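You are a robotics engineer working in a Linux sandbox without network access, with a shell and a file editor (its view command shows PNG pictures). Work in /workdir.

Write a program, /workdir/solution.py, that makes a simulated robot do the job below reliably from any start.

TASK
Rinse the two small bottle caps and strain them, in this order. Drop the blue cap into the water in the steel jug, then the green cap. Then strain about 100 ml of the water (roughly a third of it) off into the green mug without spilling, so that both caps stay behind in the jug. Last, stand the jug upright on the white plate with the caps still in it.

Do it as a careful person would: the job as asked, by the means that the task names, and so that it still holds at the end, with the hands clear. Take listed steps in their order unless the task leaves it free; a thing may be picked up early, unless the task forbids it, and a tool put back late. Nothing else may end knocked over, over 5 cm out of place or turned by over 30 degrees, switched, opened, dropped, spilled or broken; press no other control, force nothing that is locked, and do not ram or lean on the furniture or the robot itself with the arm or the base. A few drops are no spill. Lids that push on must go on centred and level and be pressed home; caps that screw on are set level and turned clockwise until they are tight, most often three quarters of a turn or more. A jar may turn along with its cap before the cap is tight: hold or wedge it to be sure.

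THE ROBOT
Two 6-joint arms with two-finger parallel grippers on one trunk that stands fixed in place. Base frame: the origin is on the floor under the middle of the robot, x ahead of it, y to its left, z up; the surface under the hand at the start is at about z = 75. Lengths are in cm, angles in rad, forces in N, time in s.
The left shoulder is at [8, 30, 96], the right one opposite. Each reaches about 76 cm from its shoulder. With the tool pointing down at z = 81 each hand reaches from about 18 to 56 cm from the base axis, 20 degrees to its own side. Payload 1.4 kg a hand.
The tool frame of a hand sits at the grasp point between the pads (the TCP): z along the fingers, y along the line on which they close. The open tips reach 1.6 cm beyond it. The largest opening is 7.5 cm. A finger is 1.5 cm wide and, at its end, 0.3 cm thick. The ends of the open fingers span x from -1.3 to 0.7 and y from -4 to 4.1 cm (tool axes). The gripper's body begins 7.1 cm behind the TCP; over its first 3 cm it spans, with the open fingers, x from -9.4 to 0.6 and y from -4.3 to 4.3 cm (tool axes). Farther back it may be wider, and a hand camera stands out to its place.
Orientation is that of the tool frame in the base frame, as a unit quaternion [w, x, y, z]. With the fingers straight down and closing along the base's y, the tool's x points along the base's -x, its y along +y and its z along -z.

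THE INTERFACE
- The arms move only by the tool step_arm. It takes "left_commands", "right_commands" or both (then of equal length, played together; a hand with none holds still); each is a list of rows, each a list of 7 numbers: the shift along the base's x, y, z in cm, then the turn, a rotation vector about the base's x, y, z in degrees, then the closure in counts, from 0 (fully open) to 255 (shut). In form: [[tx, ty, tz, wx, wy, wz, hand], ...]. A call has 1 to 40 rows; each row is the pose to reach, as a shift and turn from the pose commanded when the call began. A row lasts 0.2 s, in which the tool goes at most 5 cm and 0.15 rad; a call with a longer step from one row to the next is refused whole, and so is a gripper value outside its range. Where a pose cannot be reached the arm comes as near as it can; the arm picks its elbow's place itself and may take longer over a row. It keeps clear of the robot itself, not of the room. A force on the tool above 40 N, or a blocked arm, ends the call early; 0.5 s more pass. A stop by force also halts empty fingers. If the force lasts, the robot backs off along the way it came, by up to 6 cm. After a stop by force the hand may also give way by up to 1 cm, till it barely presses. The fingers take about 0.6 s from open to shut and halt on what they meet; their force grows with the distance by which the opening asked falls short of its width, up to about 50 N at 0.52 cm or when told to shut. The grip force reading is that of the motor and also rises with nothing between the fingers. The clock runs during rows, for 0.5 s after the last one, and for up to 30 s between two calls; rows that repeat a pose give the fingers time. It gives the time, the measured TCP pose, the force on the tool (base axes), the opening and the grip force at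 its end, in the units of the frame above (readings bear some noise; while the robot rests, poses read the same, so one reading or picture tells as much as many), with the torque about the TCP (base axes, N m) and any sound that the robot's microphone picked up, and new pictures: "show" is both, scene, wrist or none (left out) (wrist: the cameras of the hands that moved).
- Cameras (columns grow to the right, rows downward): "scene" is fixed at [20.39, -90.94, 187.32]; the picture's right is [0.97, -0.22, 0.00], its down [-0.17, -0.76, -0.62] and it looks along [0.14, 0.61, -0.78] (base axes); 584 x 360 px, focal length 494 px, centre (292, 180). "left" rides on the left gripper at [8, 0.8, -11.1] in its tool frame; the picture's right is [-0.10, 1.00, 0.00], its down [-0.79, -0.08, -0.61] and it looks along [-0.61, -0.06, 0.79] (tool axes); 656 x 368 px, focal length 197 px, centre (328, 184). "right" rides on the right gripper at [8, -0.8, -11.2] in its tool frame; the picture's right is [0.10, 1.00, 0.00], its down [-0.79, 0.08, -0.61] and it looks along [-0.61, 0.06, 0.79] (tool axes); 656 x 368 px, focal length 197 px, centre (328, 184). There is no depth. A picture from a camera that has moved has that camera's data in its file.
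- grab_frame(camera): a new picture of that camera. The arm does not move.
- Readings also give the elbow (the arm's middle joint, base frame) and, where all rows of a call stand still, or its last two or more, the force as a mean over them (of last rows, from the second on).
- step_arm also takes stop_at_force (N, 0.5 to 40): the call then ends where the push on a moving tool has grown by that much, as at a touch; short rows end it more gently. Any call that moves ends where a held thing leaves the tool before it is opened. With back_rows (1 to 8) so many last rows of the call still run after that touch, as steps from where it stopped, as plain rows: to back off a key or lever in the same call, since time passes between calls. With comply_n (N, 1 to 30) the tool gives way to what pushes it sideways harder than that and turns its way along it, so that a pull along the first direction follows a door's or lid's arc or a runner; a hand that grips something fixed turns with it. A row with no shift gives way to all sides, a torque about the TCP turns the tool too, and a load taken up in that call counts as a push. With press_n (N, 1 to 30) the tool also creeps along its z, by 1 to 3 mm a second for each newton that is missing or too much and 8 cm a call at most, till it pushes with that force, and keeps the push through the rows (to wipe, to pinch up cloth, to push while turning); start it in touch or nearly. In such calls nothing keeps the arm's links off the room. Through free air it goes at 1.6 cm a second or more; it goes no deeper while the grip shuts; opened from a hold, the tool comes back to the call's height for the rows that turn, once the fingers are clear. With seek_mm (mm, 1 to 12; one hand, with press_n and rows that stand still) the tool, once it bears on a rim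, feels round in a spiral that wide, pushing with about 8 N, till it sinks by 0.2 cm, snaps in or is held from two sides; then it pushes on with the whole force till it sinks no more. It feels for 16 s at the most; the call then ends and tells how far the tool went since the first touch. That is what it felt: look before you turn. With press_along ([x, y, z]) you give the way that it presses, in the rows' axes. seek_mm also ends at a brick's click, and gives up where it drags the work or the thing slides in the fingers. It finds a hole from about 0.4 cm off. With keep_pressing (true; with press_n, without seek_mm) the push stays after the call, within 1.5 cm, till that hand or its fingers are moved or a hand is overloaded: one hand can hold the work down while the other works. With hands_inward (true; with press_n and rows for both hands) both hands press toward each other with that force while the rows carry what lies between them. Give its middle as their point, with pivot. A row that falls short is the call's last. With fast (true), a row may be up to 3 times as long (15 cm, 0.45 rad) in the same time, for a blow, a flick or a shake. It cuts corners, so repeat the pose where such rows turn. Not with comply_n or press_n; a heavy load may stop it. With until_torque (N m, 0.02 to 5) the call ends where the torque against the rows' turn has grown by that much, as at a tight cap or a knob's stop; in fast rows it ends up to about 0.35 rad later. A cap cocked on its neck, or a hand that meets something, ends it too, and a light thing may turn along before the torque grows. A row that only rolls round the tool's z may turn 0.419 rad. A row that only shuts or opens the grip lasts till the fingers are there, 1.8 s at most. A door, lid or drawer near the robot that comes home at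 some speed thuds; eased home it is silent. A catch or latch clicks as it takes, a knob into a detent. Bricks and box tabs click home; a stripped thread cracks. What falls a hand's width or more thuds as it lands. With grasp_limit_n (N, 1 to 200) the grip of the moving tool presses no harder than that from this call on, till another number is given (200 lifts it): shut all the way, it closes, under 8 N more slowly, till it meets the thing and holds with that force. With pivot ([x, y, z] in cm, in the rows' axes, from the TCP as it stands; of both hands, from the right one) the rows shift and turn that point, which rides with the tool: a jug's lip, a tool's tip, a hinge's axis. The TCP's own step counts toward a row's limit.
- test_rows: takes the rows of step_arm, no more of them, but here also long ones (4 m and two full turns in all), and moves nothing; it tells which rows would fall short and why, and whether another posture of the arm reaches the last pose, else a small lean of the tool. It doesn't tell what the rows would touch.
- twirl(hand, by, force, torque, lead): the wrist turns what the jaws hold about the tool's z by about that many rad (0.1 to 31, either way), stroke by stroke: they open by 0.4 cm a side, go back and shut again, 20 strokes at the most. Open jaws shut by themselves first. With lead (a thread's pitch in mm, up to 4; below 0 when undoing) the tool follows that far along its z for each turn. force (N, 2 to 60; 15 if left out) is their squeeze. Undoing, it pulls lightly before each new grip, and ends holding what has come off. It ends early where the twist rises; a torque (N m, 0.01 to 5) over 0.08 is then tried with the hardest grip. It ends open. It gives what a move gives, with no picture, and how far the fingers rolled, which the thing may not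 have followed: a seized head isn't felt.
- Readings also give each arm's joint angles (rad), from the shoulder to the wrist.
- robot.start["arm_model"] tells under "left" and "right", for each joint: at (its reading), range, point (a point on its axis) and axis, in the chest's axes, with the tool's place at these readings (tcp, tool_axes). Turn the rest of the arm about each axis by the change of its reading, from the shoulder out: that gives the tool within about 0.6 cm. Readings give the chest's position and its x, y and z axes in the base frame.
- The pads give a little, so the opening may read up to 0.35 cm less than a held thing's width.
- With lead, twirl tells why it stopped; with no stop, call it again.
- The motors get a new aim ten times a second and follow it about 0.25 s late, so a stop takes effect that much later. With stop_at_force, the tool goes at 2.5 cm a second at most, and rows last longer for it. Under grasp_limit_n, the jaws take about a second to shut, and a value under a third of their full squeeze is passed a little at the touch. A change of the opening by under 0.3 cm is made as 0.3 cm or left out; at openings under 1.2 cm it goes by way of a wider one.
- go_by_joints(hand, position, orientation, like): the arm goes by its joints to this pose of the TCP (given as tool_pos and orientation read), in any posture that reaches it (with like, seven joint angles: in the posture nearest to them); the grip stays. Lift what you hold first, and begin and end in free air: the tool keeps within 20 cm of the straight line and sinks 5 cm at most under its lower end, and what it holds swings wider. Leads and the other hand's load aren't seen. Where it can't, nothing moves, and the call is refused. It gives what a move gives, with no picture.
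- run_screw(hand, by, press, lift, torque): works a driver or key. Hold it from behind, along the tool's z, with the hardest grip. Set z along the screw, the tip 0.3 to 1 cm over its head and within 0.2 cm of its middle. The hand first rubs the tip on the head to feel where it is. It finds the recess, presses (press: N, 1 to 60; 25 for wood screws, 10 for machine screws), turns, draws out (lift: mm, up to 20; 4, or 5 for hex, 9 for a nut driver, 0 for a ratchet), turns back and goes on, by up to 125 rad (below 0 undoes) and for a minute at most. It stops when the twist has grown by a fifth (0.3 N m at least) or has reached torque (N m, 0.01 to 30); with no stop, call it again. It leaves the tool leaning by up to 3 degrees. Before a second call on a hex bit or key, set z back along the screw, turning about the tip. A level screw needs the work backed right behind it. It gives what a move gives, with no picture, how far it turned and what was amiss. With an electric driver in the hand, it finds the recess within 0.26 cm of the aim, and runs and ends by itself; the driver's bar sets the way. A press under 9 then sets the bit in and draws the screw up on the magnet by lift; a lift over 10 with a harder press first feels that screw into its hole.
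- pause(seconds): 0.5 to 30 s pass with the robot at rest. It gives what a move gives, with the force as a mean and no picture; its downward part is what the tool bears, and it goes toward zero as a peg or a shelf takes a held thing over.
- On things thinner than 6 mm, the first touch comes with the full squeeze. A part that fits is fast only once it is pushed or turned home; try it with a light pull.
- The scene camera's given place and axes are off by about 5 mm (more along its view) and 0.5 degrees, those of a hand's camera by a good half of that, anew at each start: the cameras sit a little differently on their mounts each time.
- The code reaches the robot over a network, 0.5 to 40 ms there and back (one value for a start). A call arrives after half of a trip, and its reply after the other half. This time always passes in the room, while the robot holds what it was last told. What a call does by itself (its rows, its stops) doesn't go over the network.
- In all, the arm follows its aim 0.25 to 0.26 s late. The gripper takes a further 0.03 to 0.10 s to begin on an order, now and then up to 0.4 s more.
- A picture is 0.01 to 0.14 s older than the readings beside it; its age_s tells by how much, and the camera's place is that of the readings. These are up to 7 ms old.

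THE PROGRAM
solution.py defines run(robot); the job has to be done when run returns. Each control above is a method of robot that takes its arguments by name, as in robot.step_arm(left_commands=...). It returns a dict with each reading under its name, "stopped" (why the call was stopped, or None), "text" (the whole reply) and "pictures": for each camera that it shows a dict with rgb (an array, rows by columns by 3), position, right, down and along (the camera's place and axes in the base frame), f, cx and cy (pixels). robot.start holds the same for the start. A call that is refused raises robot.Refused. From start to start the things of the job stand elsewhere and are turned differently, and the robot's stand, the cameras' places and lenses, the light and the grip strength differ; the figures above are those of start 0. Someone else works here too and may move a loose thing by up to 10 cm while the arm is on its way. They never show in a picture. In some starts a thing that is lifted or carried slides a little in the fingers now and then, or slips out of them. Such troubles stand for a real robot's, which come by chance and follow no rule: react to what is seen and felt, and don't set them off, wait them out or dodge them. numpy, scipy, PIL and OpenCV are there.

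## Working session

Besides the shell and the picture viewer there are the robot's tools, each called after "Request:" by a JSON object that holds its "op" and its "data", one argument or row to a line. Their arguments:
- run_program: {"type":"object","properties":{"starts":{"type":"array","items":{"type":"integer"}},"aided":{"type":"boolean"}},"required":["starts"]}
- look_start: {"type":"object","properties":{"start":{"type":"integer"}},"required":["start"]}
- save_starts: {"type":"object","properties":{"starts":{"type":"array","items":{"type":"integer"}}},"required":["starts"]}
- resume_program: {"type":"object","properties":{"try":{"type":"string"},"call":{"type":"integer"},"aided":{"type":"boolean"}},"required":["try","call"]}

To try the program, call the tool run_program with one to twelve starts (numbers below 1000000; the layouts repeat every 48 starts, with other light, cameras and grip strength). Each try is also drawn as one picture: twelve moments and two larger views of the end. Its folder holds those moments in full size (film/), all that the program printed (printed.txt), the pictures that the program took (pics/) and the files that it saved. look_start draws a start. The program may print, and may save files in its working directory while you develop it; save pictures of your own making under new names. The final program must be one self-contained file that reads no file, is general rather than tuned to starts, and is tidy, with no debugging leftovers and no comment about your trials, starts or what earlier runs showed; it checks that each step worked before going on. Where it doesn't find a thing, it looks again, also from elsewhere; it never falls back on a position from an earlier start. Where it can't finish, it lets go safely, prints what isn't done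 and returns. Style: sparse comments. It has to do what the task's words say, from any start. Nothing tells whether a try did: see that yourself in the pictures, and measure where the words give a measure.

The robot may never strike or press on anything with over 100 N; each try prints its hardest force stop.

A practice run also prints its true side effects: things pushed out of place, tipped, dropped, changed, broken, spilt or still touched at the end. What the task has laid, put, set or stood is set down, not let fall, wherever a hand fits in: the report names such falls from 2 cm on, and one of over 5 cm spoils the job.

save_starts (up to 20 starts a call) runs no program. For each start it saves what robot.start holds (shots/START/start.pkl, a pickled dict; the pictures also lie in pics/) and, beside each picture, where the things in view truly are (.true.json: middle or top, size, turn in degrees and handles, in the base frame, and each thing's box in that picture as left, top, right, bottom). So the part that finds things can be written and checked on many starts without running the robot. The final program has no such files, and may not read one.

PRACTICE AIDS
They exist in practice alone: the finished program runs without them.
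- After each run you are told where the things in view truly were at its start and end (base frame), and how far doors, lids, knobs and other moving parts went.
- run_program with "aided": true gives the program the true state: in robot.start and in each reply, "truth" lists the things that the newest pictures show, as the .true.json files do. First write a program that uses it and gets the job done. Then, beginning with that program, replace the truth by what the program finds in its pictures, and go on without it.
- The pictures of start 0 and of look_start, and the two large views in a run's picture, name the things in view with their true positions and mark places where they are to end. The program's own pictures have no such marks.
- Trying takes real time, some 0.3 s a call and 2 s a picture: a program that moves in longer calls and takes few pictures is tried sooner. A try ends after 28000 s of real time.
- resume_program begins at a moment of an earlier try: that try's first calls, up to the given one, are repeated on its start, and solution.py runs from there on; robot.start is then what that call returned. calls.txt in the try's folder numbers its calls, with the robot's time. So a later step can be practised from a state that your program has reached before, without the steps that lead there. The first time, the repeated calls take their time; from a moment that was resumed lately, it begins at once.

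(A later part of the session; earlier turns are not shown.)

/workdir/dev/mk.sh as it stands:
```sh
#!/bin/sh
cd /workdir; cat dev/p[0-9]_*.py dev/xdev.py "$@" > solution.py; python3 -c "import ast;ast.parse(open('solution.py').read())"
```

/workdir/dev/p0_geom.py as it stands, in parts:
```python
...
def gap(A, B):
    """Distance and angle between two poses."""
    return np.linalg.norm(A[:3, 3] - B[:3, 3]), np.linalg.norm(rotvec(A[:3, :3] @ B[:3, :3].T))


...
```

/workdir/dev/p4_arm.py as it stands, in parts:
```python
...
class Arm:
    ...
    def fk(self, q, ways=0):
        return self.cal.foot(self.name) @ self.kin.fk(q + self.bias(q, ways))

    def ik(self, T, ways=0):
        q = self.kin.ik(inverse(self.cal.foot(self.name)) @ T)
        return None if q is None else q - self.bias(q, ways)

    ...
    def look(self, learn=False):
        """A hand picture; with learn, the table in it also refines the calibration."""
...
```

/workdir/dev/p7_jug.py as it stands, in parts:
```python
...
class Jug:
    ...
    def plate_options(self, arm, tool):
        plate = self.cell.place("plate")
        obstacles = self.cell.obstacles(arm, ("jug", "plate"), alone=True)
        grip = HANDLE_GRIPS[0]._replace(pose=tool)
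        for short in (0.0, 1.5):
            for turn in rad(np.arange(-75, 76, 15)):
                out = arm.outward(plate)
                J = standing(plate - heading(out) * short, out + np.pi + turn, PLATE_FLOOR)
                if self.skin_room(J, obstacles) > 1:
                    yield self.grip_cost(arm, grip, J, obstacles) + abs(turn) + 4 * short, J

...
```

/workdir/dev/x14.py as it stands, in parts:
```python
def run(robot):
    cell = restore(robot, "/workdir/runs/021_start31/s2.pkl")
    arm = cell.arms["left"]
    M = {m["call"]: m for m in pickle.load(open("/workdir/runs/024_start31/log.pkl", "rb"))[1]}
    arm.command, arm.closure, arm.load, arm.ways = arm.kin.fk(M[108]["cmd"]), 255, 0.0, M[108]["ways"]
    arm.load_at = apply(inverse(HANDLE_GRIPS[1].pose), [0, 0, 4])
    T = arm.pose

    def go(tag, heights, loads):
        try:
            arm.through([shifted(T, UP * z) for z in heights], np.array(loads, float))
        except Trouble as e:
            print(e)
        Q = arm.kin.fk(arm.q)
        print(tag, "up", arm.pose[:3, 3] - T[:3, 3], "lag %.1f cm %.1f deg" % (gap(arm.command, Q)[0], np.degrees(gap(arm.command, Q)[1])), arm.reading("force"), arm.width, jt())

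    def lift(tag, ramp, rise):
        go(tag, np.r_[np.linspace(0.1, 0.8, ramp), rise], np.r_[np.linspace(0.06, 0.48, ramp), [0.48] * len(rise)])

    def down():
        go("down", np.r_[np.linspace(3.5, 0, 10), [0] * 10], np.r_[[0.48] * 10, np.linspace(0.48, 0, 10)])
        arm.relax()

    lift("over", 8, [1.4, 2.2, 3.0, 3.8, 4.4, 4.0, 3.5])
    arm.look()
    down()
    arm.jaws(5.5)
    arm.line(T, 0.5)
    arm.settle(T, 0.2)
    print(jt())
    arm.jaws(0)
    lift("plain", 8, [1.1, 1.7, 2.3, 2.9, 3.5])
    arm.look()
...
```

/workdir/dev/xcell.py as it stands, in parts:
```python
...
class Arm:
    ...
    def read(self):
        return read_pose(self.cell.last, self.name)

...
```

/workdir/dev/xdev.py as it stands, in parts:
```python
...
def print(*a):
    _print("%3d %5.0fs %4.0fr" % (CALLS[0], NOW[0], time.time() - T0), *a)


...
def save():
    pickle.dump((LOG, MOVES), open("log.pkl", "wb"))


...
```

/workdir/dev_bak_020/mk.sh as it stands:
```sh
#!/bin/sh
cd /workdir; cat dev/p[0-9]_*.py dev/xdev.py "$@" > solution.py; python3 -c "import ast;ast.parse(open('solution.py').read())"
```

```bash
cd /workdir && python3 - <<'E'
s=open('dev/x14.py').read()
s=s.replace('021_start31/s2','026_start23/s2').replace('024_start31','026_start23').replace('M[108]','M[118]').replace('"left"','"right"').replace('HANDLE_GRIPS[1]','HANDLE_GRIPS[0]')
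a=s.index('    lift("over", 8, [1.4, 2.2, 3.0, 3.8, 4.4, 4.0, 3.5])\n    arm.look()')
s=s[:a]+'''    go("part", np.linspace(0.1, 0.4, 5), np.linspace(0.06, 0.29, 5))
    go("rest", np.linspace(0.6, 3.5, 8), np.minimum(np.linspace(0.34, 0.69, 8), 0.48))
    go("again", [3.0, 3.5], [0.48] * 2)
    go("up2", [4.2, 4.9, 5.5], [0.48] * 3)
    go("down2", [4.9, 4.2, 3.5], [0.48] * 3)
    go("up.5", [4.0], [0.48])
    go("still", [4.0] * 3, [0.48] * 3)
    down()
    save()
'''
s=s.replace('''        try:
            arm.through''','''        C0, Q0 = arm.command, arm.kin.fk(arm.q)
        try:
            arm.through''').replace('print(tag, "up",','print(tag, "cmd %.1f moved %.1f" % (gap(C0, arm.command)[0], gap(Q0, Q)[0]), np.degrees(arm.kin.ik(arm.command) - arm.q), "up",')
open('dev/x14.py','w').write(s)
E
dev/mk.sh dev/x14.py
```

```text
(no output)
```

Request:
{"op": "resume_program", "data": {
  "try": "026_start23",
  "call": 118,
  "aided": true
}}

```text
start 23: the program ran to its end; ended at 307 s after 9 calls; force stops 0; side effects: milk jug is still touched; picture: runs/027_start23/film.png
truly, at the start (base frame, cm): lid middle [42.0, 22.6, 75.6], turned -90.0 degrees; steel milk jug middle [49.8, 12.0, 80.5], turned -113.0 degrees; lid middle [36.0, 1.6, 75.5], turned -90.0 degrees; mug middle [57.8, -10.2, 79.7], turned -17.0 degrees; side plate middle [74.5, 26.1, 76.0], turned 42.0 degrees
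truly, at the end (base frame, cm): lid middle [50.7, 14.5, 76.5], turned 153.0 degrees; steel milk jug middle [49.1, 11.8, 80.7], turned -119.0 degrees; lid middle [53.0, 13.8, 77.2], turned -82.0 degrees; mug middle [64.8, -10.4, 79.7], turned -17.0 degrees; side plate middle [74.5, 26.1, 76.0], turned 42.0 degrees
  off right [-1.46 -1.48 -2.79] 5.9 deg load 0.48
104   290s  471r again cmd 3.9 moved 0.3 [ 0.07 -1.59 -0.62 -4.39 -0.14  0.39] up [-1.46 -1.48  0.71] lag 3.8 cm 6.5 deg [-0.8, 0.3, -2.7] 1.25 true [47.9, 11.0, 81.0] yaw -118.0 tilt 5 (call 104)
105   293s  487r    [ None stopped in row 7 (right hand): the arm was blocked; the commanded pose is now the measured one ]
105   293s  487r the right arm was stopped: stopped in row 7 (right hand): the arm was blocked; the commanded pose is now the measured one
105   293s  487r up2 cmd 3.8 moved 1.0 [ 0.    0.    0.01 -0.05  0.    0.01] up [-2.07 -2.26  1.38] lag 0.0 cm 0.0 deg [0.2, 0.3, -2.6] 1.27 true [47.4, 10.1, 81.3] yaw -119.0 tilt 9 (call 105)
106   295s  511r    [ None stopped in row 7 (right hand): the arm was blocked; the commanded pose is now the measured one ]
106   295s  511r the right arm was stopped: stopped in row 7 (right hand): the arm was blocked; the commanded pose is now the measured one
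106   295s  511r down2 cmd 1.0 moved 1.0 [ 0.    0.    0.01 -0.05  0.    0.01] up [-1.52 -1.53  0.63] lag 0.0 cm 0.0 deg [-0.8, 0.1, -1.1] 1.27 true [48.1, 10.9, 81.0] yaw -119.0 tilt 5 (call 106)
107   297s  533r    [ None stopped in row 5 (right hand): the arm was blocked; the commanded pose is now the measured one ]
107   297s  533r the right arm was stopped: stopped in row 5 (right hand): the arm was blocked; the commanded pose is now the measured one
107   297s  533r up.5 cmd 0.6 moved 0.6 [ 0.    0.    0.01 -0.05  0.    0.01] up [-1.75 -1.79  0.2 ] lag 0.0 cm 0.0 deg [-0.5, 0.2, -0.8] 1.27 true [47.9, 10.6, 80.8] yaw -119.0 tilt 3 (call 107)
108   300s  549r    [ None stopped in row 7 (right hand): the arm was blocked; the commanded pose is now the measured one ]
108   300s  549r the right arm was stopped: stopped in row 7 (right hand): the arm was blocked; the commanded pose is now the measured one
108   300s  549r still cmd 0.6 moved 0.6 [ 0.    0.    0.01 -0.05  0.    0.01] up [-2.06 -2.27 -0.1 ] lag 0.0 cm 0.0 deg [0.4, -0.2, -0.4] 1.27 true [47.7, 10.2, 80.7] yaw -120.0 tilt 2 (call 108)
109   304s  569r    off right [-0.65 -0.33 -0.53] 1.6 deg load 0.00
109   304s  569r down cmd 4.7 moved 2.0 [ 0.01  2.79 -0.07  4.74  0.12 -0.39] up [-0.65 -0.33 -0.53] lag 4.5 cm 7.4 deg [-3.7, -4.4, 7.0] 1.27 true [49.1, 11.8, 80.7] yaw -119.0 tilt 5 (call 109)
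110   307s  577r    relax right lead [-0.86 -1.2  -3.36] went [ 0.22 -0.07  0.27] [-0.4, -1.8, 2.8] true [49.1, 11.8, 80.7] yaw -119.0 tilt 5 (call 110)
```

```bash
cd /workdir; head -40 runs/027_start23/printed.txt; wc -l dev/p*.py; cat dev/x14.py
```

```text
102   285s  450r    [ None stopped in row 6 (right hand): the arm was blocked; the commanded pose is now the measured one ]
102   285s  450r the right arm was stopped: stopped in row 6 (right hand): the arm was blocked; the commanded pose is now the measured one
102   285s  450r part cmd 0.6 moved 0.2 [ 0.    0.01  0.   -0.05  0.    0.01] up [ 0.07 -0.13 -0.27] lag 0.0 cm 0.0 deg [0.1, -0.4, -0.7] 1.25 true [49.5, 12.3, 80.5] yaw -118.0 tilt 0 (call 102)
103   289s  464r    [ None stopped in row 11 (right hand): the arm was blocked; the commanded pose is now the measured one ]
103   289s  464r the right arm was stopped: stopped in row 11 (right hand): the arm was blocked; the commanded pose is now the measured one
103   289s  464r rest cmd 1.8 moved 1.8 [ 0.    0.01  0.01 -0.05  0.    0.01] up [-1.47 -1.24  0.46] lag 0.0 cm 0.0 deg [0.1, 0.6, -0.5] 1.25 true [48.0, 11.2, 80.9] yaw -118.0 tilt 5 (call 103)
104   290s  471r    off right [-1.46 -1.48 -2.79] 5.9 deg load 0.48
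104   290s  471r again cmd 3.9 moved 0.3 [ 0.07 -1.59 -0.62 -4.39 -0.14  0.39] up [-1.46 -1.48  0.71] lag 3.8 cm 6.5 deg [-0.8, 0.3, -2.7] 1.25 true [47.9, 11.0, 81.0] yaw -118.0 tilt 5 (call 104)
105   293s  487r    [ None stopped in row 7 (right hand): the arm was blocked; the commanded pose is now the measured one ]
105   293s  487r the right arm was stopped: stopped in row 7 (right hand): the arm was blocked; the commanded pose is now the measured one
105   293s  487r up2 cmd 3.8 moved 1.0 [ 0.    0.    0.01 -0.05  0.    0.01] up [-2.07 -2.26  1.38] lag 0.0 cm 0.0 deg [0.2, 0.3, -2.6] 1.27 true [47.4, 10.1, 81.3] yaw -119.0 tilt 9 (call 105)
106   295s  511r    [ None stopped in row 7 (right hand): the arm was blocked; the commanded pose is now the measured one ]
106   295s  511r the right arm was stopped: stopped in row 7 (right hand): the arm was blocked; the commanded pose is now the measured one
106   295s  511r down2 cmd 1.0 moved 1.0 [ 0.    0.    0.01 -0.05  0.    0.01] up [-1.52 -1.53  0.63] lag 0.0 cm 0.0 deg [-0.8, 0.1, -1.1] 1.27 true [48.1, 10.9, 81.0] yaw -119.0 tilt 5 (call 106)
107   297s  533r    [ None stopped in row 5 (right hand): the arm was blocked; the commanded pose is now the measured one ]
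107   297s  533r the right arm was stopped: stopped in row 5 (right hand): the arm was blocked; the commanded pose is now the measured one
107   297s  533r up.5 cmd 0.6 moved 0.6 [ 0.    0.    0.01 -0.05  0.    0.01] up [-1.75 -1.79  0.2 ] lag 0.0 cm 0.0 deg [-0.5, 0.2, -0.8] 1.27 true [47.9, 10.6, 80.8] yaw -119.0 tilt 3 (call 107)
108   300s  549r    [ None stopped in row 7 (right hand): the arm was blocked; the commanded pose is now the measured one ]
108   300s  549r the right arm was stopped: stopped in row 7 (right hand): the arm was blocked; the commanded pose is now the measured one
108   300s  549r still cmd 0.6 moved 0.6 [ 0.    0.    0.01 -0.05  0.    0.01] up [-2.06 -2.27 -0.1 ] lag 0.0 cm 0.0 deg [0.4, -0.2, -0.4] 1.27 true [47.7, 10.2, 80.7] yaw -120.0 tilt 2 (call 108)
109   304s  569r    off right [-0.65 -0.33 -0.53] 1.6 deg load 0.00
109   304s  569r down cmd 4.7 moved 2.0 [ 0.01  2.79 -0.07  4.74  0.12 -0.39] up [-0.65 -0.33 -0.53] lag 4.5 cm 7.4 deg [-3.7, -4.4, 7.0] 1.27 true [49.1, 11.8, 80.7] yaw -119.0 tilt 5 (call 109)
110   307s  577r    relax right lead [-0.86 -1.2  -3.36] went [ 0.22 -0.07  0.27] [-0.4, -1.8, 2.8] true [49.1, 11.8, 80.7] yaw -119.0 tilt 5 (call 110)
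  181 dev/p0_geom.py
  271 dev/p1_cal.py
  138 dev/p2_plan.py
  211 dev/p3_see.py
  246 dev/p4_arm.py
  161 dev/p5_cell.py
  136 dev/p6_caps.py
  416 dev/p7_jug.py
   39 dev/p8_run.py
   31 dev/plan_test.py
 1830 total


def run(robot):
    cell = restore(robot, "/workdir/runs/026_start23/s2.pkl")
    arm = cell.arms["right"]
    M = {m["call"]: m for m in pickle.load(open("/workdir/runs/026_start23/log.pkl", "rb"))[1]}
    arm.command, arm.closure, arm.load, arm.ways = arm.kin.fk(M[118]["cmd"]), 255, 0.0, M[118]["ways"]
    arm.load_at = apply(inverse(HANDLE_GRIPS[0].pose), [0, 0, 4])
    T = arm.pose

    def go(tag, heights, loads):
        C0, Q0 = arm.command, arm.kin.fk(arm.q)
        try:
            arm.through([shifted(T, UP * z) for z in heights], np.array(loads, float))
        except Trouble as e:
            print(e)
        Q = arm.kin.fk(arm.q)
        print(tag, "cmd %.1f moved %.1f" % (gap(C0, arm.command)[0], gap(Q0, Q)[0]), np.degrees(arm.kin.ik(arm.command) - arm.q), "up", arm.pose[:3, 3] - T[:3, 3], "lag %.1f cm %.1f deg" % (gap(arm.command, Q)[0], np.degrees(gap(arm.command, Q)[1])), arm.reading("force"), arm.width, jt())

    def lift(tag, ramp, rise):
        go(tag, np.r_[np.linspace(0.1, 0.8, ramp), rise], np.r_[np.linspace(0.06, 0.48, ramp), [0.48] * len(rise)])

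    def down():
        go("down", np.r_[np.linspace(3.5, 0, 10), [0] * 10], np.r_[[0.48] * 10, np.linspace(0.48, 0, 10)])
        arm.relax()

    go("part", np.linspace(0.1, 0.4, 5), np.linspace(0.06, 0.29, 5))
    go("rest", np.linspace(0.6, 3.5, 8), np.minimum(np.linspace(0.34, 0.69, 8), 0.48))
    go("again", [3.0, 3.5], [0.48] * 2)
    go("up2", [4.2, 4.9, 5.5], [0.48] * 3)
    go("down2", [4.9, 4.2, 3.5], [0.48] * 3)
    go("up.5", [4.0], [0.48])
    go("still", [4.0] * 3, [0.48] * 3)
    down()
    save()
```

```bash
cd /workdir; cat dev/p4_arm.py dev/p7_jug.py
```

```text
# ---------------------------------------------------------------- arms

class Trouble(Exception):
    """A step that did not work."""


class Arm:
    """Moves in calibrated poses; joint angles are always those that the motors read."""
    WEIGHTS = np.array([45, 45, 35, 22, 17, 10])
    # How far the joints yield (rad per N m) to the arm's own weight and to a load.
    SAG = np.array([0, 0, 0, 0.006, 0.006, 0])
    GIVE = np.array([0.014, 0.014, 0.014, 0.1, 0.1, 0.1])

    def __init__(self, cell, name):
        self.cell, self.name, self.kin, self.cal = cell, name, cell.kinematics[name], cell.calibration
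        self.side = 1 if name == "left" else -1
        self.friction = rad([0.2, 0.55, 0.28, 0.2, 0.3, 0.3])
        self.ways = np.zeros(6)
        self.closure = 0
        self.load, self.load_at = 0.0, np.zeros(3)
        self.command = self.kin.fk(self.q)
        self.rest = tool_pose(self.polar(28, rad(-50), 100), self.side * rad(50), 0)
        w, x, y, z = self.reading("orientation")
        tool = frame(Rotation.from_quat([x, y, z, w]).as_matrix(), self.reading("tool_pos"))
        self.given_mount = inverse(tool) @ View(cell.last["pictures"][name]).pose

    def reading(self, what):
        return self.cell.last[f"{self.name}_{what}"]

    @property
    def other(self):
        return self.cell.arms["right" if self.name == "left" else "left"]

    @property
    def q(self):
        return np.array(self.reading("joint angles"))[Kinematics.JOINTS]

    @property
    def width(self):
        return self.reading("gripper_width")

    @property
    def mount(self):
        return self.cal.mount(self.name, self.given_mount)

    @property
    def pose(self):
        return self.fk(self.q, self.ways)

    def torques(self, q):
        return self.kin.torques(q, self.load, self.load_at)

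    def bias(self, q, ways=0):
        return self.cal.bias(self.name, self.torques(q), ways)

    def fk(self, q, ways=0):
        return self.cal.foot(self.name) @ self.kin.fk(q + self.bias(q, ways))

    def ik(self, T, ways=0):
        q = self.kin.ik(inverse(self.cal.foot(self.name)) @ T)
        return None if q is None else q - self.bias(q, ways)

    def balls(self, q, width=None):
        balls = arm_balls(self.kin, q + self.bias(q), self.width if width is None else width)
        return np.column_stack([apply(self.cal.foot(self.name), balls[:, :3]), balls[:, 3]])

    def polar(self, radius, inward, z):
        return self.kin.base + heading(-self.side * inward) * radius + UP * z

    def distance(self, point):
        return np.linalg.norm((point - self.kin.base)[:2])

    def outward(self, point):
        return bearing(point - self.kin.base)

    def step(self, rows, **options):
        robot = self.cell.robot
        try:
            self.cell.last = robot.step_arm(**{self.name + "_commands": rows}, **options)
        except robot.Refused as refusal:
            raise Trouble(f"a move was refused: {refusal}")
        return self.cell.last["stopped"]

    def aim(self, q, ways, load):
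        """The pose to command so that friction and weight leave the joints at q."""
        own = self.kin.torques(q)
        extra = self.kin.torques(q, load, self.load_at) - own
        return self.kin.fk(q + self.friction * ways + self.SAG * own - self.GIVE * extra)

    def send(self, aims):
        """Commands the steps from the first of these poses to the others, one a row."""
        aims = aims + aims[-1:]
        ends = np.linspace(0, len(aims) - 1, (len(aims) - 2) // 40 + 2).round().astype(int)
        for first, last in zip(ends, ends[1:]):
            R, p = aims[first][:3, :3], aims[first][:3, 3]
            rows = [np.r_[T[:3, 3] - p, np.degrees(rotvec(T[:3, :3] @ R.T))] for T in aims[first + 1:last + 1]]
            stopped = self.step([row.tolist() + [self.closure] for row in rows])
            if stopped:
                self.command = self.kin.fk(self.q)
                raise Trouble(f"the {self.name} arm was stopped: {stopped}")
            self.command = nudged(self.command, np.r_[rows[-1][:3], rad(rows[-1][3:])], self.command[:3, 3])

    def follow(self, path, loads=None):
        """Goes through a list of joint angles, bearing these loads (kg) at them."""
        q, ways, load = self.q, self.ways, self.load
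        aims = [self.aim(q, ways, load)]
        for goal, load in zip(path, [load] * len(path) if loads is None else loads):
            q, ways = goal, np.clip(ways + (goal - q) / 0.002, -1, 1)
            aims += between(aims[-1], self.aim(q, ways, load), 4.8, 0.145)
        if gap(aims[-1], self.kin.fk(q))[0] > 5.2:
            # A command that ends far ahead of the tool counts as a blocked arm, so friction is left to bear its share.
            ways = np.sign(self.torques(q))
            aims += aims[-1:] + between(aims[-1], self.aim(q, ways, load), 4.8, 0.145)
        reversal, self.ways, self.load = ways - self.ways, ways, load
        self.send(aims)
        if not self.closure:
            self.friction = np.clip(self.friction + 0.06 * reversal * np.clip(q - self.q, -0.01, 0.01), 0, 0.02)

    def through(self, poses, loads=None):
        path, index = [self.q], []
        for i, T in enumerate(poses):
            q = self.ik(T, self.ways)
            if q is None or self.kin.margin(q) < -0.01:
                raise Trouble(f"the {self.name} arm cannot reach that far")
            rows = int(abs(q - path[-1]).max() / 0.15) + 1
            path += list(np.linspace(path[-1], q, rows + 1)[1:])
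            index += [i] * rows
        self.follow(path[1:], None if loads is None else loads[index])

    def line(self, T, step=2.5, turn=0.1):
        self.through(between(self.pose, T, step, turn))

    def relax(self):
        """Takes back the command's lead, till the hand neither bears nor presses anything."""
        self.load = 0.0
        for _ in range(4):
            before = self.pose
            self.send([self.command] + between(self.command, self.aim(self.q, self.ways, 0.0), 0.5, 0.02))
            if gap(self.pose, before)[0] < 0.5:
                break

    def settle(self, T, tolerance=0.15):
        for _ in range(3):
            distance, angle = gap(self.pose, T)
            if distance < tolerance and angle < tolerance / 15:
                break
            self.line(T, 0.8, 0.04)

    def slack(self, q, obstacles, keep, floor, width=None):
        """Above zero where the arm stays clear of things by keep, of the table by floor, and of its joint stops."""
        if q is None:
            return -9.0
        margin = 30 * (self.kin.margin(q) - 0.04)
        if margin < -1:
            return margin
        balls = self.balls(q, width)
        low = headroom(balls) - floor
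        return min(obstacles.room(balls) - keep, margin, low if low < 0 else 3.0)

    def effort(self, poses, obstacles, width):
        """A cost for close work at these poses: it grows as the room shrinks, and is infinite where there is none."""
        least = 3.0
        for T in poses:
            least = min(least, self.slack(self.ik(T), obstacles, 0.8, 0.0, width))
            if least < 0:
                return np.inf
        return (3 - least) ** 2

    def travel(self, T, keep=4.0):
        """Goes to a pose by a free path."""
        obstacles = self.cell.obstacles(self)
        start, goal = self.q, self.ik(T)

        def slack(q):
            return self.slack(q, obstacles, keep, keep)

        def detour(dice):
            return (start + (goal - start) * dice.uniform() + dice.normal(size=6) * [0.25, 0.3, 0.3, 0.4, 0.3, 0.3]
                    + [0, -0.2, -0.1, -0.1, 0, 0])

        corners = goal is not None and route(start, goal, self.WEIGHTS, slack, detour)
        if not corners:
            raise Trouble(f"no free path for the {self.name} arm")
        path = []
        for a, b in zip(corners, corners[1:]):
            rows = max(abs(b - a)[[0, 4, 5]].sum() + abs((b - a)[1:4].sum()), abs(b - a) @ self.WEIGHTS / 35) / 0.12
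            path += list(np.linspace(a, b, int(rows) + 2)[1:])
        self.follow(path)
        self.command = self.aim(self.q, self.ways, self.load)

    def rise(self, height):
        """Goes straight up till the tool is that far above the table."""
        T = self.pose
        if T[2, 3] < TABLE + height:
            self.line(shifted(T, UP * min(TABLE + height - T[2, 3], 13)))

    def park(self):
        if gap(self.pose, self.rest)[0] > 4:
            self.travel(self.rest)

    def jaws(self, width, force=200):
        self.closure = int(round(255 * np.clip(1 - width / 7.5, 0, 1)))
        self.step([[0] * 6 + [self.closure]] * 3, grasp_limit_n=force)

    def look(self, learn=False):
        """A hand picture; with learn, the table in it also refines the calibration."""
        view = View(self.cell.robot.grab_frame(camera=self.name)["pictures"][self.name])
        tool = self.pose
        view.pose = tool @ self.mount
        view.hide(self.other.balls(self.other.q))
        for hull in hand_hulls(self.width):
            view.free &= 1 - view.outline(apply(tool, hull), 5)
        if learn:
            bare = view.without(self.cell.things)
            found = self.cal.map.locate(bare, tool[:3, 3], self.cal.doubt(self.name))
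            if found:
                self.cal.add(self.name, (self.q, self.torques(self.q), self.ways), self.given_mount, bare.pose, *found)
                self.cal.fit()
                view.pose = self.pose @ self.mount
        return view

    def vantage(self, target, distance, slant):
        """A tool pose from which the camera sees the target, with the slant of its view in a range; or None."""
        dice, obstacles = np.random.default_rng(len(self.cell.visits)), self.cell.obstacles(self)
        hand, here, options = inverse(self.mount), self.q, []
        for _ in range(2500):
            tilt, farther = dice.uniform(*slant), dice.uniform(1, 1.6)
            back = heading(dice.uniform(-np.pi, np.pi)) * np.sin(tilt) + UP * np.cos(tilt)
            ray = unit([dice.uniform(-0.8, 0.8), dice.uniform(-0.52, -0.42), 1])
            R = rot(back * dice.uniform(-np.pi, np.pi)) @ rot(unit(np.cross(ray, -back)) * np.arccos(-ray @ back))
            eye = target + back * distance * farther
            T = frame(R, eye) @ hand
            q = self.ik(T)
            if q is not None and self.kin.margin(q) > 0.08:
                stale = sum(np.linalg.norm(eye - old) < 8 for old in self.cell.visits)
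                cost = np.linalg.norm((q - here) * self.WEIGHTS) + 60 * abs(ray[0]) + 100 * farther + 60 * stale
                options.append((cost, q, eye, T))
        aimed_at = [name for name, T in self.cell.things.items() if np.linalg.norm((T[:3, 3] - target)[:2]) < 4]
        screens = self.cell.obstacles(self, aimed_at)
        for _, q, eye, T in sorted(options, key=lambda option: option[0]):
            sight = np.column_stack([np.linspace(eye, target, 12)[:-2], np.linspace(0, 1.5, 10)])
            if self.slack(q, obstacles, 3.5, 8) > 0 and screens.room(sight) > 0:
                return T
        return None


# ---------------------------------------------------------------- the jug

# The tool's pose and the way back from it in the jug's frame, the opening to come in with and the range that it reads
# when shut, and a cost.
Grip = namedtuple("Grip", "on_handle pose back opening widths cost")
# Only a pinch on the handle's edges can pour. A pinch on the rim turns the jug when its handle cannot be reached.
HANDLE_GRIPS = [Grip(True, tool_pose([x, 0, z], np.pi, rad(lean)), np.array([4, 0, 3]), 5.5, (0.9, 1.8), cost)
                for lean, x, z, cost in ((65, 5.6, 5.9, 0.5), (55, 5.65, 5.8, 0), (45, 5.75, 5.9, 0.5))]
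RIM_GRIPS = [Grip(False, tips_at(heading(at) * (JUG_MOUTH - 0.1) + heading(at + along) * (1.5 * lean - 0.5) + UP * 8.4,
                                 at + along, lean), UP * 4.5, 2.4, (0.1, 1.6), 3 + 8 * abs(lean - 0.25))
             for at in rad([-110, -85, -60, 60, 85, 110]) for along in rad([-90, 90]) for lean in rad([5, 20, 35])]

Pour = namedtuple("Pour", "azimuth skew rise")


def pour_pose(mug, pour, tilt):
    """The jug tilted toward the azimuth, its spout turned aside by skew; the lip nears the mug as it tilts."""
    toward = heading(pour.azimuth)
    J = frame(rot(np.cross(UP, toward) * tilt) @ rot(UP * (pour.azimuth + np.pi + pour.skew)), np.zeros(3))
    lip = apply(J, (JUG_LIP + heading(np.pi - pour.skew) * JUG_MOUTH + UP * JUG_HEIGHT) / 2)
    short = np.interp(tilt, rad([0, 15, 38]), [8 + 2 * pour.rise, 6.5 + 2 * pour.rise, 1.6])
    height = np.interp(tilt, rad([0, 38, 62]), [14.5, 14.6 + pour.rise, 12.7 + pour.rise / 2])
    return shifted(J, mug - toward * short + UP * height - lip)


class Jug:
    LIFT, REGRIPS = 3.5, 4
    # Millilitres. Only too little can be put right, so the first pour assumes a well filled jug.
    WANTED, LEAST, FULLEST = 100.0, 86.0, 338.0

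    def __init__(self, cell):
        self.cell = cell
        self.arm = self.grip = self.as_taken = self.camera = None
        self.droop = self.zero = self.skew = 0.0
        self.firm, self.regrips = True, 0
        self.water, self.poured, self.measured = self.FULLEST, 0.0, True

    # ------------------------------------------------------------ choosing grips

    def skin_room(self, J, obstacles):
        return obstacles.room(np.column_stack([apply(J, JUG_SKIN), np.full(len(JUG_SKIN), 0.5)]))

    def grip_cost(self, arm, grip, J, obstacles):
        T = J @ grip.pose
        back = shifted(T, J[:3, :3] @ grip.back)
        return arm.effort([T, back, shifted(T, UP * self.LIFT), shifted(back, UP * 5)], obstacles, grip.opening)

    def pour_options(self, arm, tool):
        mug = self.cell.place("mug")
        obstacles = self.cell.obstacles(arm, ("jug",), alone=True)
        least = np.inf
        # Skew lengthens the reach, but it drips and changes how much stays behind, so later pours keep to it.
        for skew in sorted(rad(np.arange(-40, 41, 4)), key=lambda skew: abs(abs(skew) - self.skew)):
            for rise, turn in grid([0, 1.5], rad(np.arange(-100, 101, 10))):
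                pour = Pour(arm.outward(mug) + turn, skew, rise)
                cost = 85 * (abs(skew) - self.skew) ** 2 + rise
                if cost < least:
                    poses = [pour_pose(mug, pour, tilt) for tilt in rad([67, 0, 38, 15, 27, 52])]
                    cost += arm.effort([J @ tool for J in poses], obstacles, 1.5)
                    if cost < least and min(self.skin_room(J, obstacles) for J in poses) > 0.7:
                        least = cost
                        yield cost, pour

    def plate_options(self, arm, tool):
        plate = self.cell.place("plate")
        obstacles = self.cell.obstacles(arm, ("jug", "plate"), alone=True)
        grip = HANDLE_GRIPS[0]._replace(pose=tool)
        for short in (0.0, 1.5):
            for turn in rad(np.arange(-75, 76, 15)):
                out = arm.outward(plate)
                J = standing(plate - heading(out) * short, out + np.pi + turn, PLATE_FLOOR)
< truncated lines 320-326 >
...) for x, y, yaw in
                 grid(np.arange(32, 61, 4), np.arange(-24, 29, 4), rad(np.arange(0, 360, 20))))
        return [J for J in poses if self.cell.supports(J[:3, 3], JUG_FOOT) and self.skin_room(J, obstacles) > 3]

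    def plan(self, options):
        """The first grip on the way to one for which there are options, and where it has to leave the jug, if at all."""
        cell, J = self.cell, self.cell.things["jug"]
        obstacles = {arm: cell.obstacles(arm, ("jug",), alone=True) for arm in cell.arms.values()}

        def use(arm, tool):
            return min((cost for cost, _ in options(arm, tool)), default=np.inf)

        goals = [(grip.cost + use(arm, grip.pose), arm, grip) for arm in obstacles for grip in HANDLE_GRIPS]
        goals = sorted((goal for goal in goals if np.isfinite(goal[0])), key=lambda goal: goal[0])[:3]
        if self.arm:
            starts = [(0.0, self.arm, self.grip)]
            plans = [(use(self.arm, self.in_hand), self.arm, self.grip, None)] * self.grip.on_handle
        else:
            starts = [(grip.cost + self.grip_cost(arm, grip, J, obstacles[arm]), arm, grip)
                      for arm in obstacles for grip in HANDLE_GRIPS + RIM_GRIPS]
            starts = sorted((start for start in starts if np.isfinite(start[0])), key=lambda start: start[0])[:8]
            plans = [(cost + self.grip_cost(arm, grip, J, obstacles[arm]), arm, grip, None)
                     for cost, arm, grip in goals]
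        least = min((plan[0] for plan in plans), default=np.inf)
        regrip = 4.0
        if goals and starts and least > starts[0][0] + goals[0][0] + regrip:
            for P in sorted(self.resting_places(), key=lambda P: gap(P, J) @ np.array([1, 6])):
                way = regrip + gap(P, J) @ np.array([1, 6]) / 15
                if starts[0][0] + goals[0][0] + way > least:
                    break
                onward = min(cost + self.grip_cost(arm, grip, P, obstacles[arm]) for cost, arm, grip in goals)
                for cost, arm, grip in starts:
                    if cost + way + onward < least:
                        cost += way + onward + self.grip_cost(arm, grip, P, obstacles[arm])
                        plans.append((cost, arm, grip, P))
                        least = min(least, cost)
        return cheapest(plans, "no way to hold the jug for this")[1:]

    # ------------------------------------------------------------ handling

    @property
    def in_hand(self):
        """The tool's pose in the jug's frame."""
        return inverse(drooped(self.droop)) @ self.as_taken

    def held(self):
        return self.arm is not None and self.grip.widths[0] < self.arm.width < self.grip.widths[1]

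    def sighted(self, view):
        """The droop that the holding hand's picture shows, or NaN."""
        view = copy.copy(view)
        view.pose = self.camera
        return jug_droop(view, self.zero + self.droop) - self.zero

    def update(self):
        """Notes where the held jug is, by the holding hand's picture of how it hangs. Gives that picture."""
        if not self.held():
            raise Trouble("the jug is not in the fingers")
        view = self.arm.look()
        if self.grip.on_handle:
            slide = self.sighted(view) - self.droop
            if rad(1.2) < abs(slide) < rad(7):
                self.droop += slide
            self.firm = abs(slide) < rad(7) and self.droop < rad(10)
        self.cell.things["jug"] = self.arm.pose @ inverse(self.in_hand)
        return view

    def check(self):
        """Like update, but insists on a firm grip."""
        view = self.update()
        if not self.firm and self.regrips < self.REGRIPS:
            self.regrips += 1
            raise Trouble("the jug has slid in the fingers")
        return view

    def take(self, arm, grip):
        cell = self.cell
        J = cell.things["jug"]
        T = J @ grip.pose
        back = shifted(T, J[:3, :3] @ grip.back)
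        arm.other.park()
        arm.jaws(grip.opening)
        arm.travel(shifted(back, UP * 5))
        arm.line(back, 1.5)
        arm.settle(back, 0.3)
        if cell.moved("jug", [cell.scene()] + [arm.look()] * (not grip.on_handle)):
            arm.line(shifted(back, UP * 5))
            raise Trouble("the jug is not where it was")
        arm.line(T, 0.8)
        arm.settle(T, 0.2)
        self.arm, self.grip, self.droop, self.zero, self.firm = arm, grip, 0.0, 0.0, True
        self.as_taken = inverse(J) @ arm.pose
        self.camera = self.as_taken @ arm.mount
        try:
            if gap(arm.pose, T)[0] > 0.8:
                raise Trouble("something is in the way of the hand")
            arm.jaws(0)
            if not self.held():
                raise Trouble("missed the jug")
            arm.load_at = apply(inverse(grip.pose), [0, 0, 4])
            heights = np.r_[np.linspace(0.1, 0.8, 8), np.linspace(1.1, self.LIFT, 5)]
            weight = JUG_KG + 0.3 - self.poured / 1000
            arm.through([shifted(T, UP * z) for z in heights], weight * np.minimum(heights / 0.8, 1))
        except Trouble:
            self.release()
            raise
        arm.settle(shifted(T, UP * self.LIFT), 0.3)
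        if grip.on_handle:
            first = self.sighted(arm.look())
            self.zero = np.nan_to_num(first)
            if not first < rad(2.3 + self.regrips) and self.regrips < self.REGRIPS:
                self.regrips += 1
                self.land(shifted(T, UP * 5 * self.zero), J)
                raise Trouble("the jug slid as it was lifted")

    def carry(self, goal):
        """Takes the jug, upright and low, to a pose above the table."""
        arm = self.arm
        obstacles = self.cell.obstacles(arm, ("jug",))
        weights = np.array([50, 1, 1, 12])

        def coordinates(J):
            out = arm.outward(J[:3, 3])
            return np.array([out, arm.distance(J[:3, 3]), J[2, 3] - TABLE, bearing(J[:3, 0]) - out])

        def pose(x):
            return standing(arm.kin.base + heading(x[0]) * x[1], x[0] + x[3], x[2])

        def slack(x):
            room = self.skin_room(pose(x), obstacles) - 0.7
            return room if room < -1 else min(room, arm.slack(arm.ik(pose(x) @ self.in_hand), obstacles, 1.2, 1.0))

        self.update()
        if gap(self.cell.things["jug"], goal) @ np.array([1, 15]) < 0.8:
            return
        start, end = coordinates(self.cell.things["jug"]), coordinates(goal)
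        facing = bearing(self.in_hand[:3, 1]) - np.pi / 2
        start[3], end[3] = wrap(start[3] + facing) - facing, wrap(end[3] + facing) - facing

        def detour(dice):
            via = start + (end - start) * dice.uniform() + dice.normal(size=4) * [0.2, 8, 0, 0.4]
            return np.r_[via[:2], dice.choice([self.LIFT, self.LIFT, 8, 12]), via[3]]

        corners = route(start, end, weights, slack, detour)
        if not corners:
            raise Trouble("no free path for the jug")
        way = [pose(x) for a, b in zip(corners, corners[1:])
               for x in np.linspace(a, b, int(np.linalg.norm((b - a) * weights) / 1.3) + 2)[1:]]
        for stretch in np.array_split(way, len(way) // 16 + 1):
            arm.through(stretch @ self.in_hand)
            self.update()
        arm.settle(goal @ self.in_hand, 0.3)
        self.update()

    def set_down(self, J):
        """Stands the jug at J, toe first if it droops so far that the hand would touch the table."""
        hand = hand_balls(self.arm.width)
        for lean in rad(np.arange(0, 25, 2)):
            T = J @ turned(self.in_hand, [0, -lean, 0], np.array([-JUG_FOOT, 0, 0]))
            if headroom(np.column_stack([apply(T, hand[:, :3]), hand[:, 3]])) > 0.4:
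                break
        self.land(T, J)

    def land(self, T, J):
        """Eases the tool down to T, lets the jug's weight rest at J and leaves it."""
        arm = self.arm
        down = between(arm.pose, T, 0.3, 0.02)
        self.cell.things["jug"] = J
        try:
            arm.through(down + [T] * 10, arm.load * np.r_[np.ones(len(down)), np.linspace(1, 0, 10)])
        finally:
            self.release()

    def release(self):
        arm, grip = self.arm, self.grip
        arm.relax()
        self.arm = None
        arm.jaws(grip.opening)
        T = arm.pose
        back = shifted(T, self.cell.things["jug"][:3, :3] @ grip.back)
        arm.through(between(T, back, 1.0, 0.1) + between(back, shifted(back, UP * 5), 2.0, 0.1))
        arm.jaws(7.5)

    def put_down(self):
        """Stands the jug at the nearest free place."""
        self.update()
        J, obstacles = self.cell.things["jug"], self.cell.obstacles(self.arm, ("jug",), alone=True)
        self.arm.other.park()
        for P in sorted(self.resting_places(), key=lambda P: gap(P, J) @ np.array([1, 10])):
            if self.grip_cost(self.arm, self.grip, P, obstacles) < 5:
                self.carry(shifted(P, UP * self.LIFT))
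                return self.set_down(P)
        raise Trouble("no free place for the jug")

    def hold_for(self, options):
        """Gets the jug into a grip for which there are options, by way of the table if need be."""
        cell = self.cell
        if self.arm and not self.firm:
            self.put_down()
        for _ in range(4):
            cell.glance(["jug"], self.arm)
            if not self.arm:
                cell.study("jug", slant=(0, 15))
            arm, grip, rest = self.plan(options)
            arm.other.park()
            if not self.arm:
                self.take(arm, grip)
            if rest is None:
                return
            self.carry(shifted(rest, UP * self.LIFT))
            cell.glance(["jug"], arm)
            if self.skin_room(rest, cell.obstacles(arm, ("jug",))) > 1:
                self.set_down(rest)
        raise Trouble("no grip on the jug will do")

    # ------------------------------------------------------------ water

    def gauge(self, arm):
        """The millilitres in the mug as this hand sees them from several sides, or None."""
        cell, curves, water = self.cell, [], None
        cell.visits = []
        for _ in range(4):
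            view = cell.peek(arm, cell.place("mug") + UP * 8, 20.0, (22, 38))
            if view is None:
                break
            if not cell.moved("mug", [view]):
                views = cell.unobstructed("mug", [view])
                curves.append(blue_steps(views[0], find_near(views, "mug", cell.things["mug"])[0]))
                water = mug_water(curves)
                if water is not None and len(curves) > 1:
                    break
        return water

    def measure(self):
        """Looks into the mug, with the jug put down if the free hand cannot."""
        cell = self.cell
        water = self.arm and self.gauge(self.arm.other)
        if water is None:
            if self.arm:
                self.put_down()
            cell.study("mug")
            water = self.gauge(cell.nearest(cell.place("mug")))
        if water is None or water == 0 and self.water < 200:
            raise Trouble("cannot see the water in the mug")
        self.poured, self.measured, self.water = water, True, min(self.water, self.FULLEST - water)

    def tip(self, pour, keep):
        """Tilts the jug over the mug till it can hold only that much, and rights it again."""
        cell, arm, mug = self.cell, self.arm, self.cell.place("mug")
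        tilts = rad(np.arange(72, 37, -1))
        holds = [water_kept(pour_pose(mug, pour, tilt)) for tilt in tilts]
        dry, nearly, last = np.interp([self.water + 55, keep + 28, keep], holds, tilts)

        def tilt():
            return np.arccos(min((arm.pose @ inverse(self.in_hand))[2, 2], 1))

        def sweep(goal, step):
            angles = np.linspace(tilt(), goal, int(abs(goal - tilt()) / rad(step)) + 2)[1:]
            poses = [pour_pose(mug, pour, angle) @ self.in_hand for angle in angles]
            arm.through(poses)
            return poses[-1]

        deepest, kept = arm.pose, self.water
        try:
            sweep(dry - rad(6), 2.2)
            self.check()
            arm.settle(sweep(dry, 1.5))
            if cell.moved("mug", [self.check(), cell.scene()]):
                raise Trouble("the mug is not where it was")
            self.measured, self.skew = False, abs(pour.skew)
            sweep(nearly, 0.7)
            self.check()
            if tilt() < last:
                arm.settle(sweep(last, 0.7), 0.12)
                cell.last = cell.robot.pause(seconds=2.5)
                self.check()
                deepest, kept = arm.pose, water_kept(cell.things["jug"])
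        finally:
            if self.held():
                sweep(max(tilt() - rad(12), 0), 1.5)
                sweep(min(tilt(), rad(20)), 2.2)
                self.update()
                arm.settle(sweep(0, 2.2), 0.3)
        self.update()
        self.water = min(self.water, max(kept, water_kept(deepest @ inverse(self.in_hand))))

    def strain(self):
        cell = self.cell
        for _ in range(6):
            if not self.measured:
                self.measure()
            if self.poured > self.LEAST:
                return print(f"about {self.poured:.0f} ml are in the mug")
            if not self.arm:
                cell.study("mug")
            self.hold_for(self.pour_options)
            _, pour = cheapest(self.pour_options(self.arm, self.in_hand), "the mug is out of reach")
            self.carry(pour_pose(cell.place("mug"), pour, 0))
            if not cell.moved("mug", [self.check(), cell.scene()]):
                # A mug that seems empty after a pour may hold a little.
                unseen = 40 * (self.water < self.FULLEST and not self.poured)
                self.tip(pour, self.water - 0.95 * (self.WANTED - self.poured - unseen))
        raise Trouble("too little water came out")

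    def serve(self):
        cell = self.cell
        for _ in range(4):
            if not self.arm and self.near_plate() and self.on_plate():
                return
            self.hold_for(self.plate_options)
            _, J = cheapest(self.plate_options(self.arm, self.in_hand), "the plate is out of reach")
            self.carry(shifted(J, UP * self.LIFT))
            if not cell.moved("plate", [cell.scene()]):
                self.set_down(J)
        raise Trouble("the jug does not stand on the plate")

    def near_plate(self):
        return np.linalg.norm((self.cell.place("jug") - self.cell.place("plate"))[:2]) < 3.5

    def on_plate(self):
        cell = self.cell
        cell.clear()
        views = [cell.scene()]
        if not cell.spot("jug", views):
            views.append(cell.study("jug", slant=(0, 12)))
        cell.moved("plate", views)
        return self.near_plate()

    def recover(self):
        if self.held():
            self.put_down()
        self.let_go()

    def let_go(self):
        if self.arm:
            self.release()
        self.cell.clear()
```

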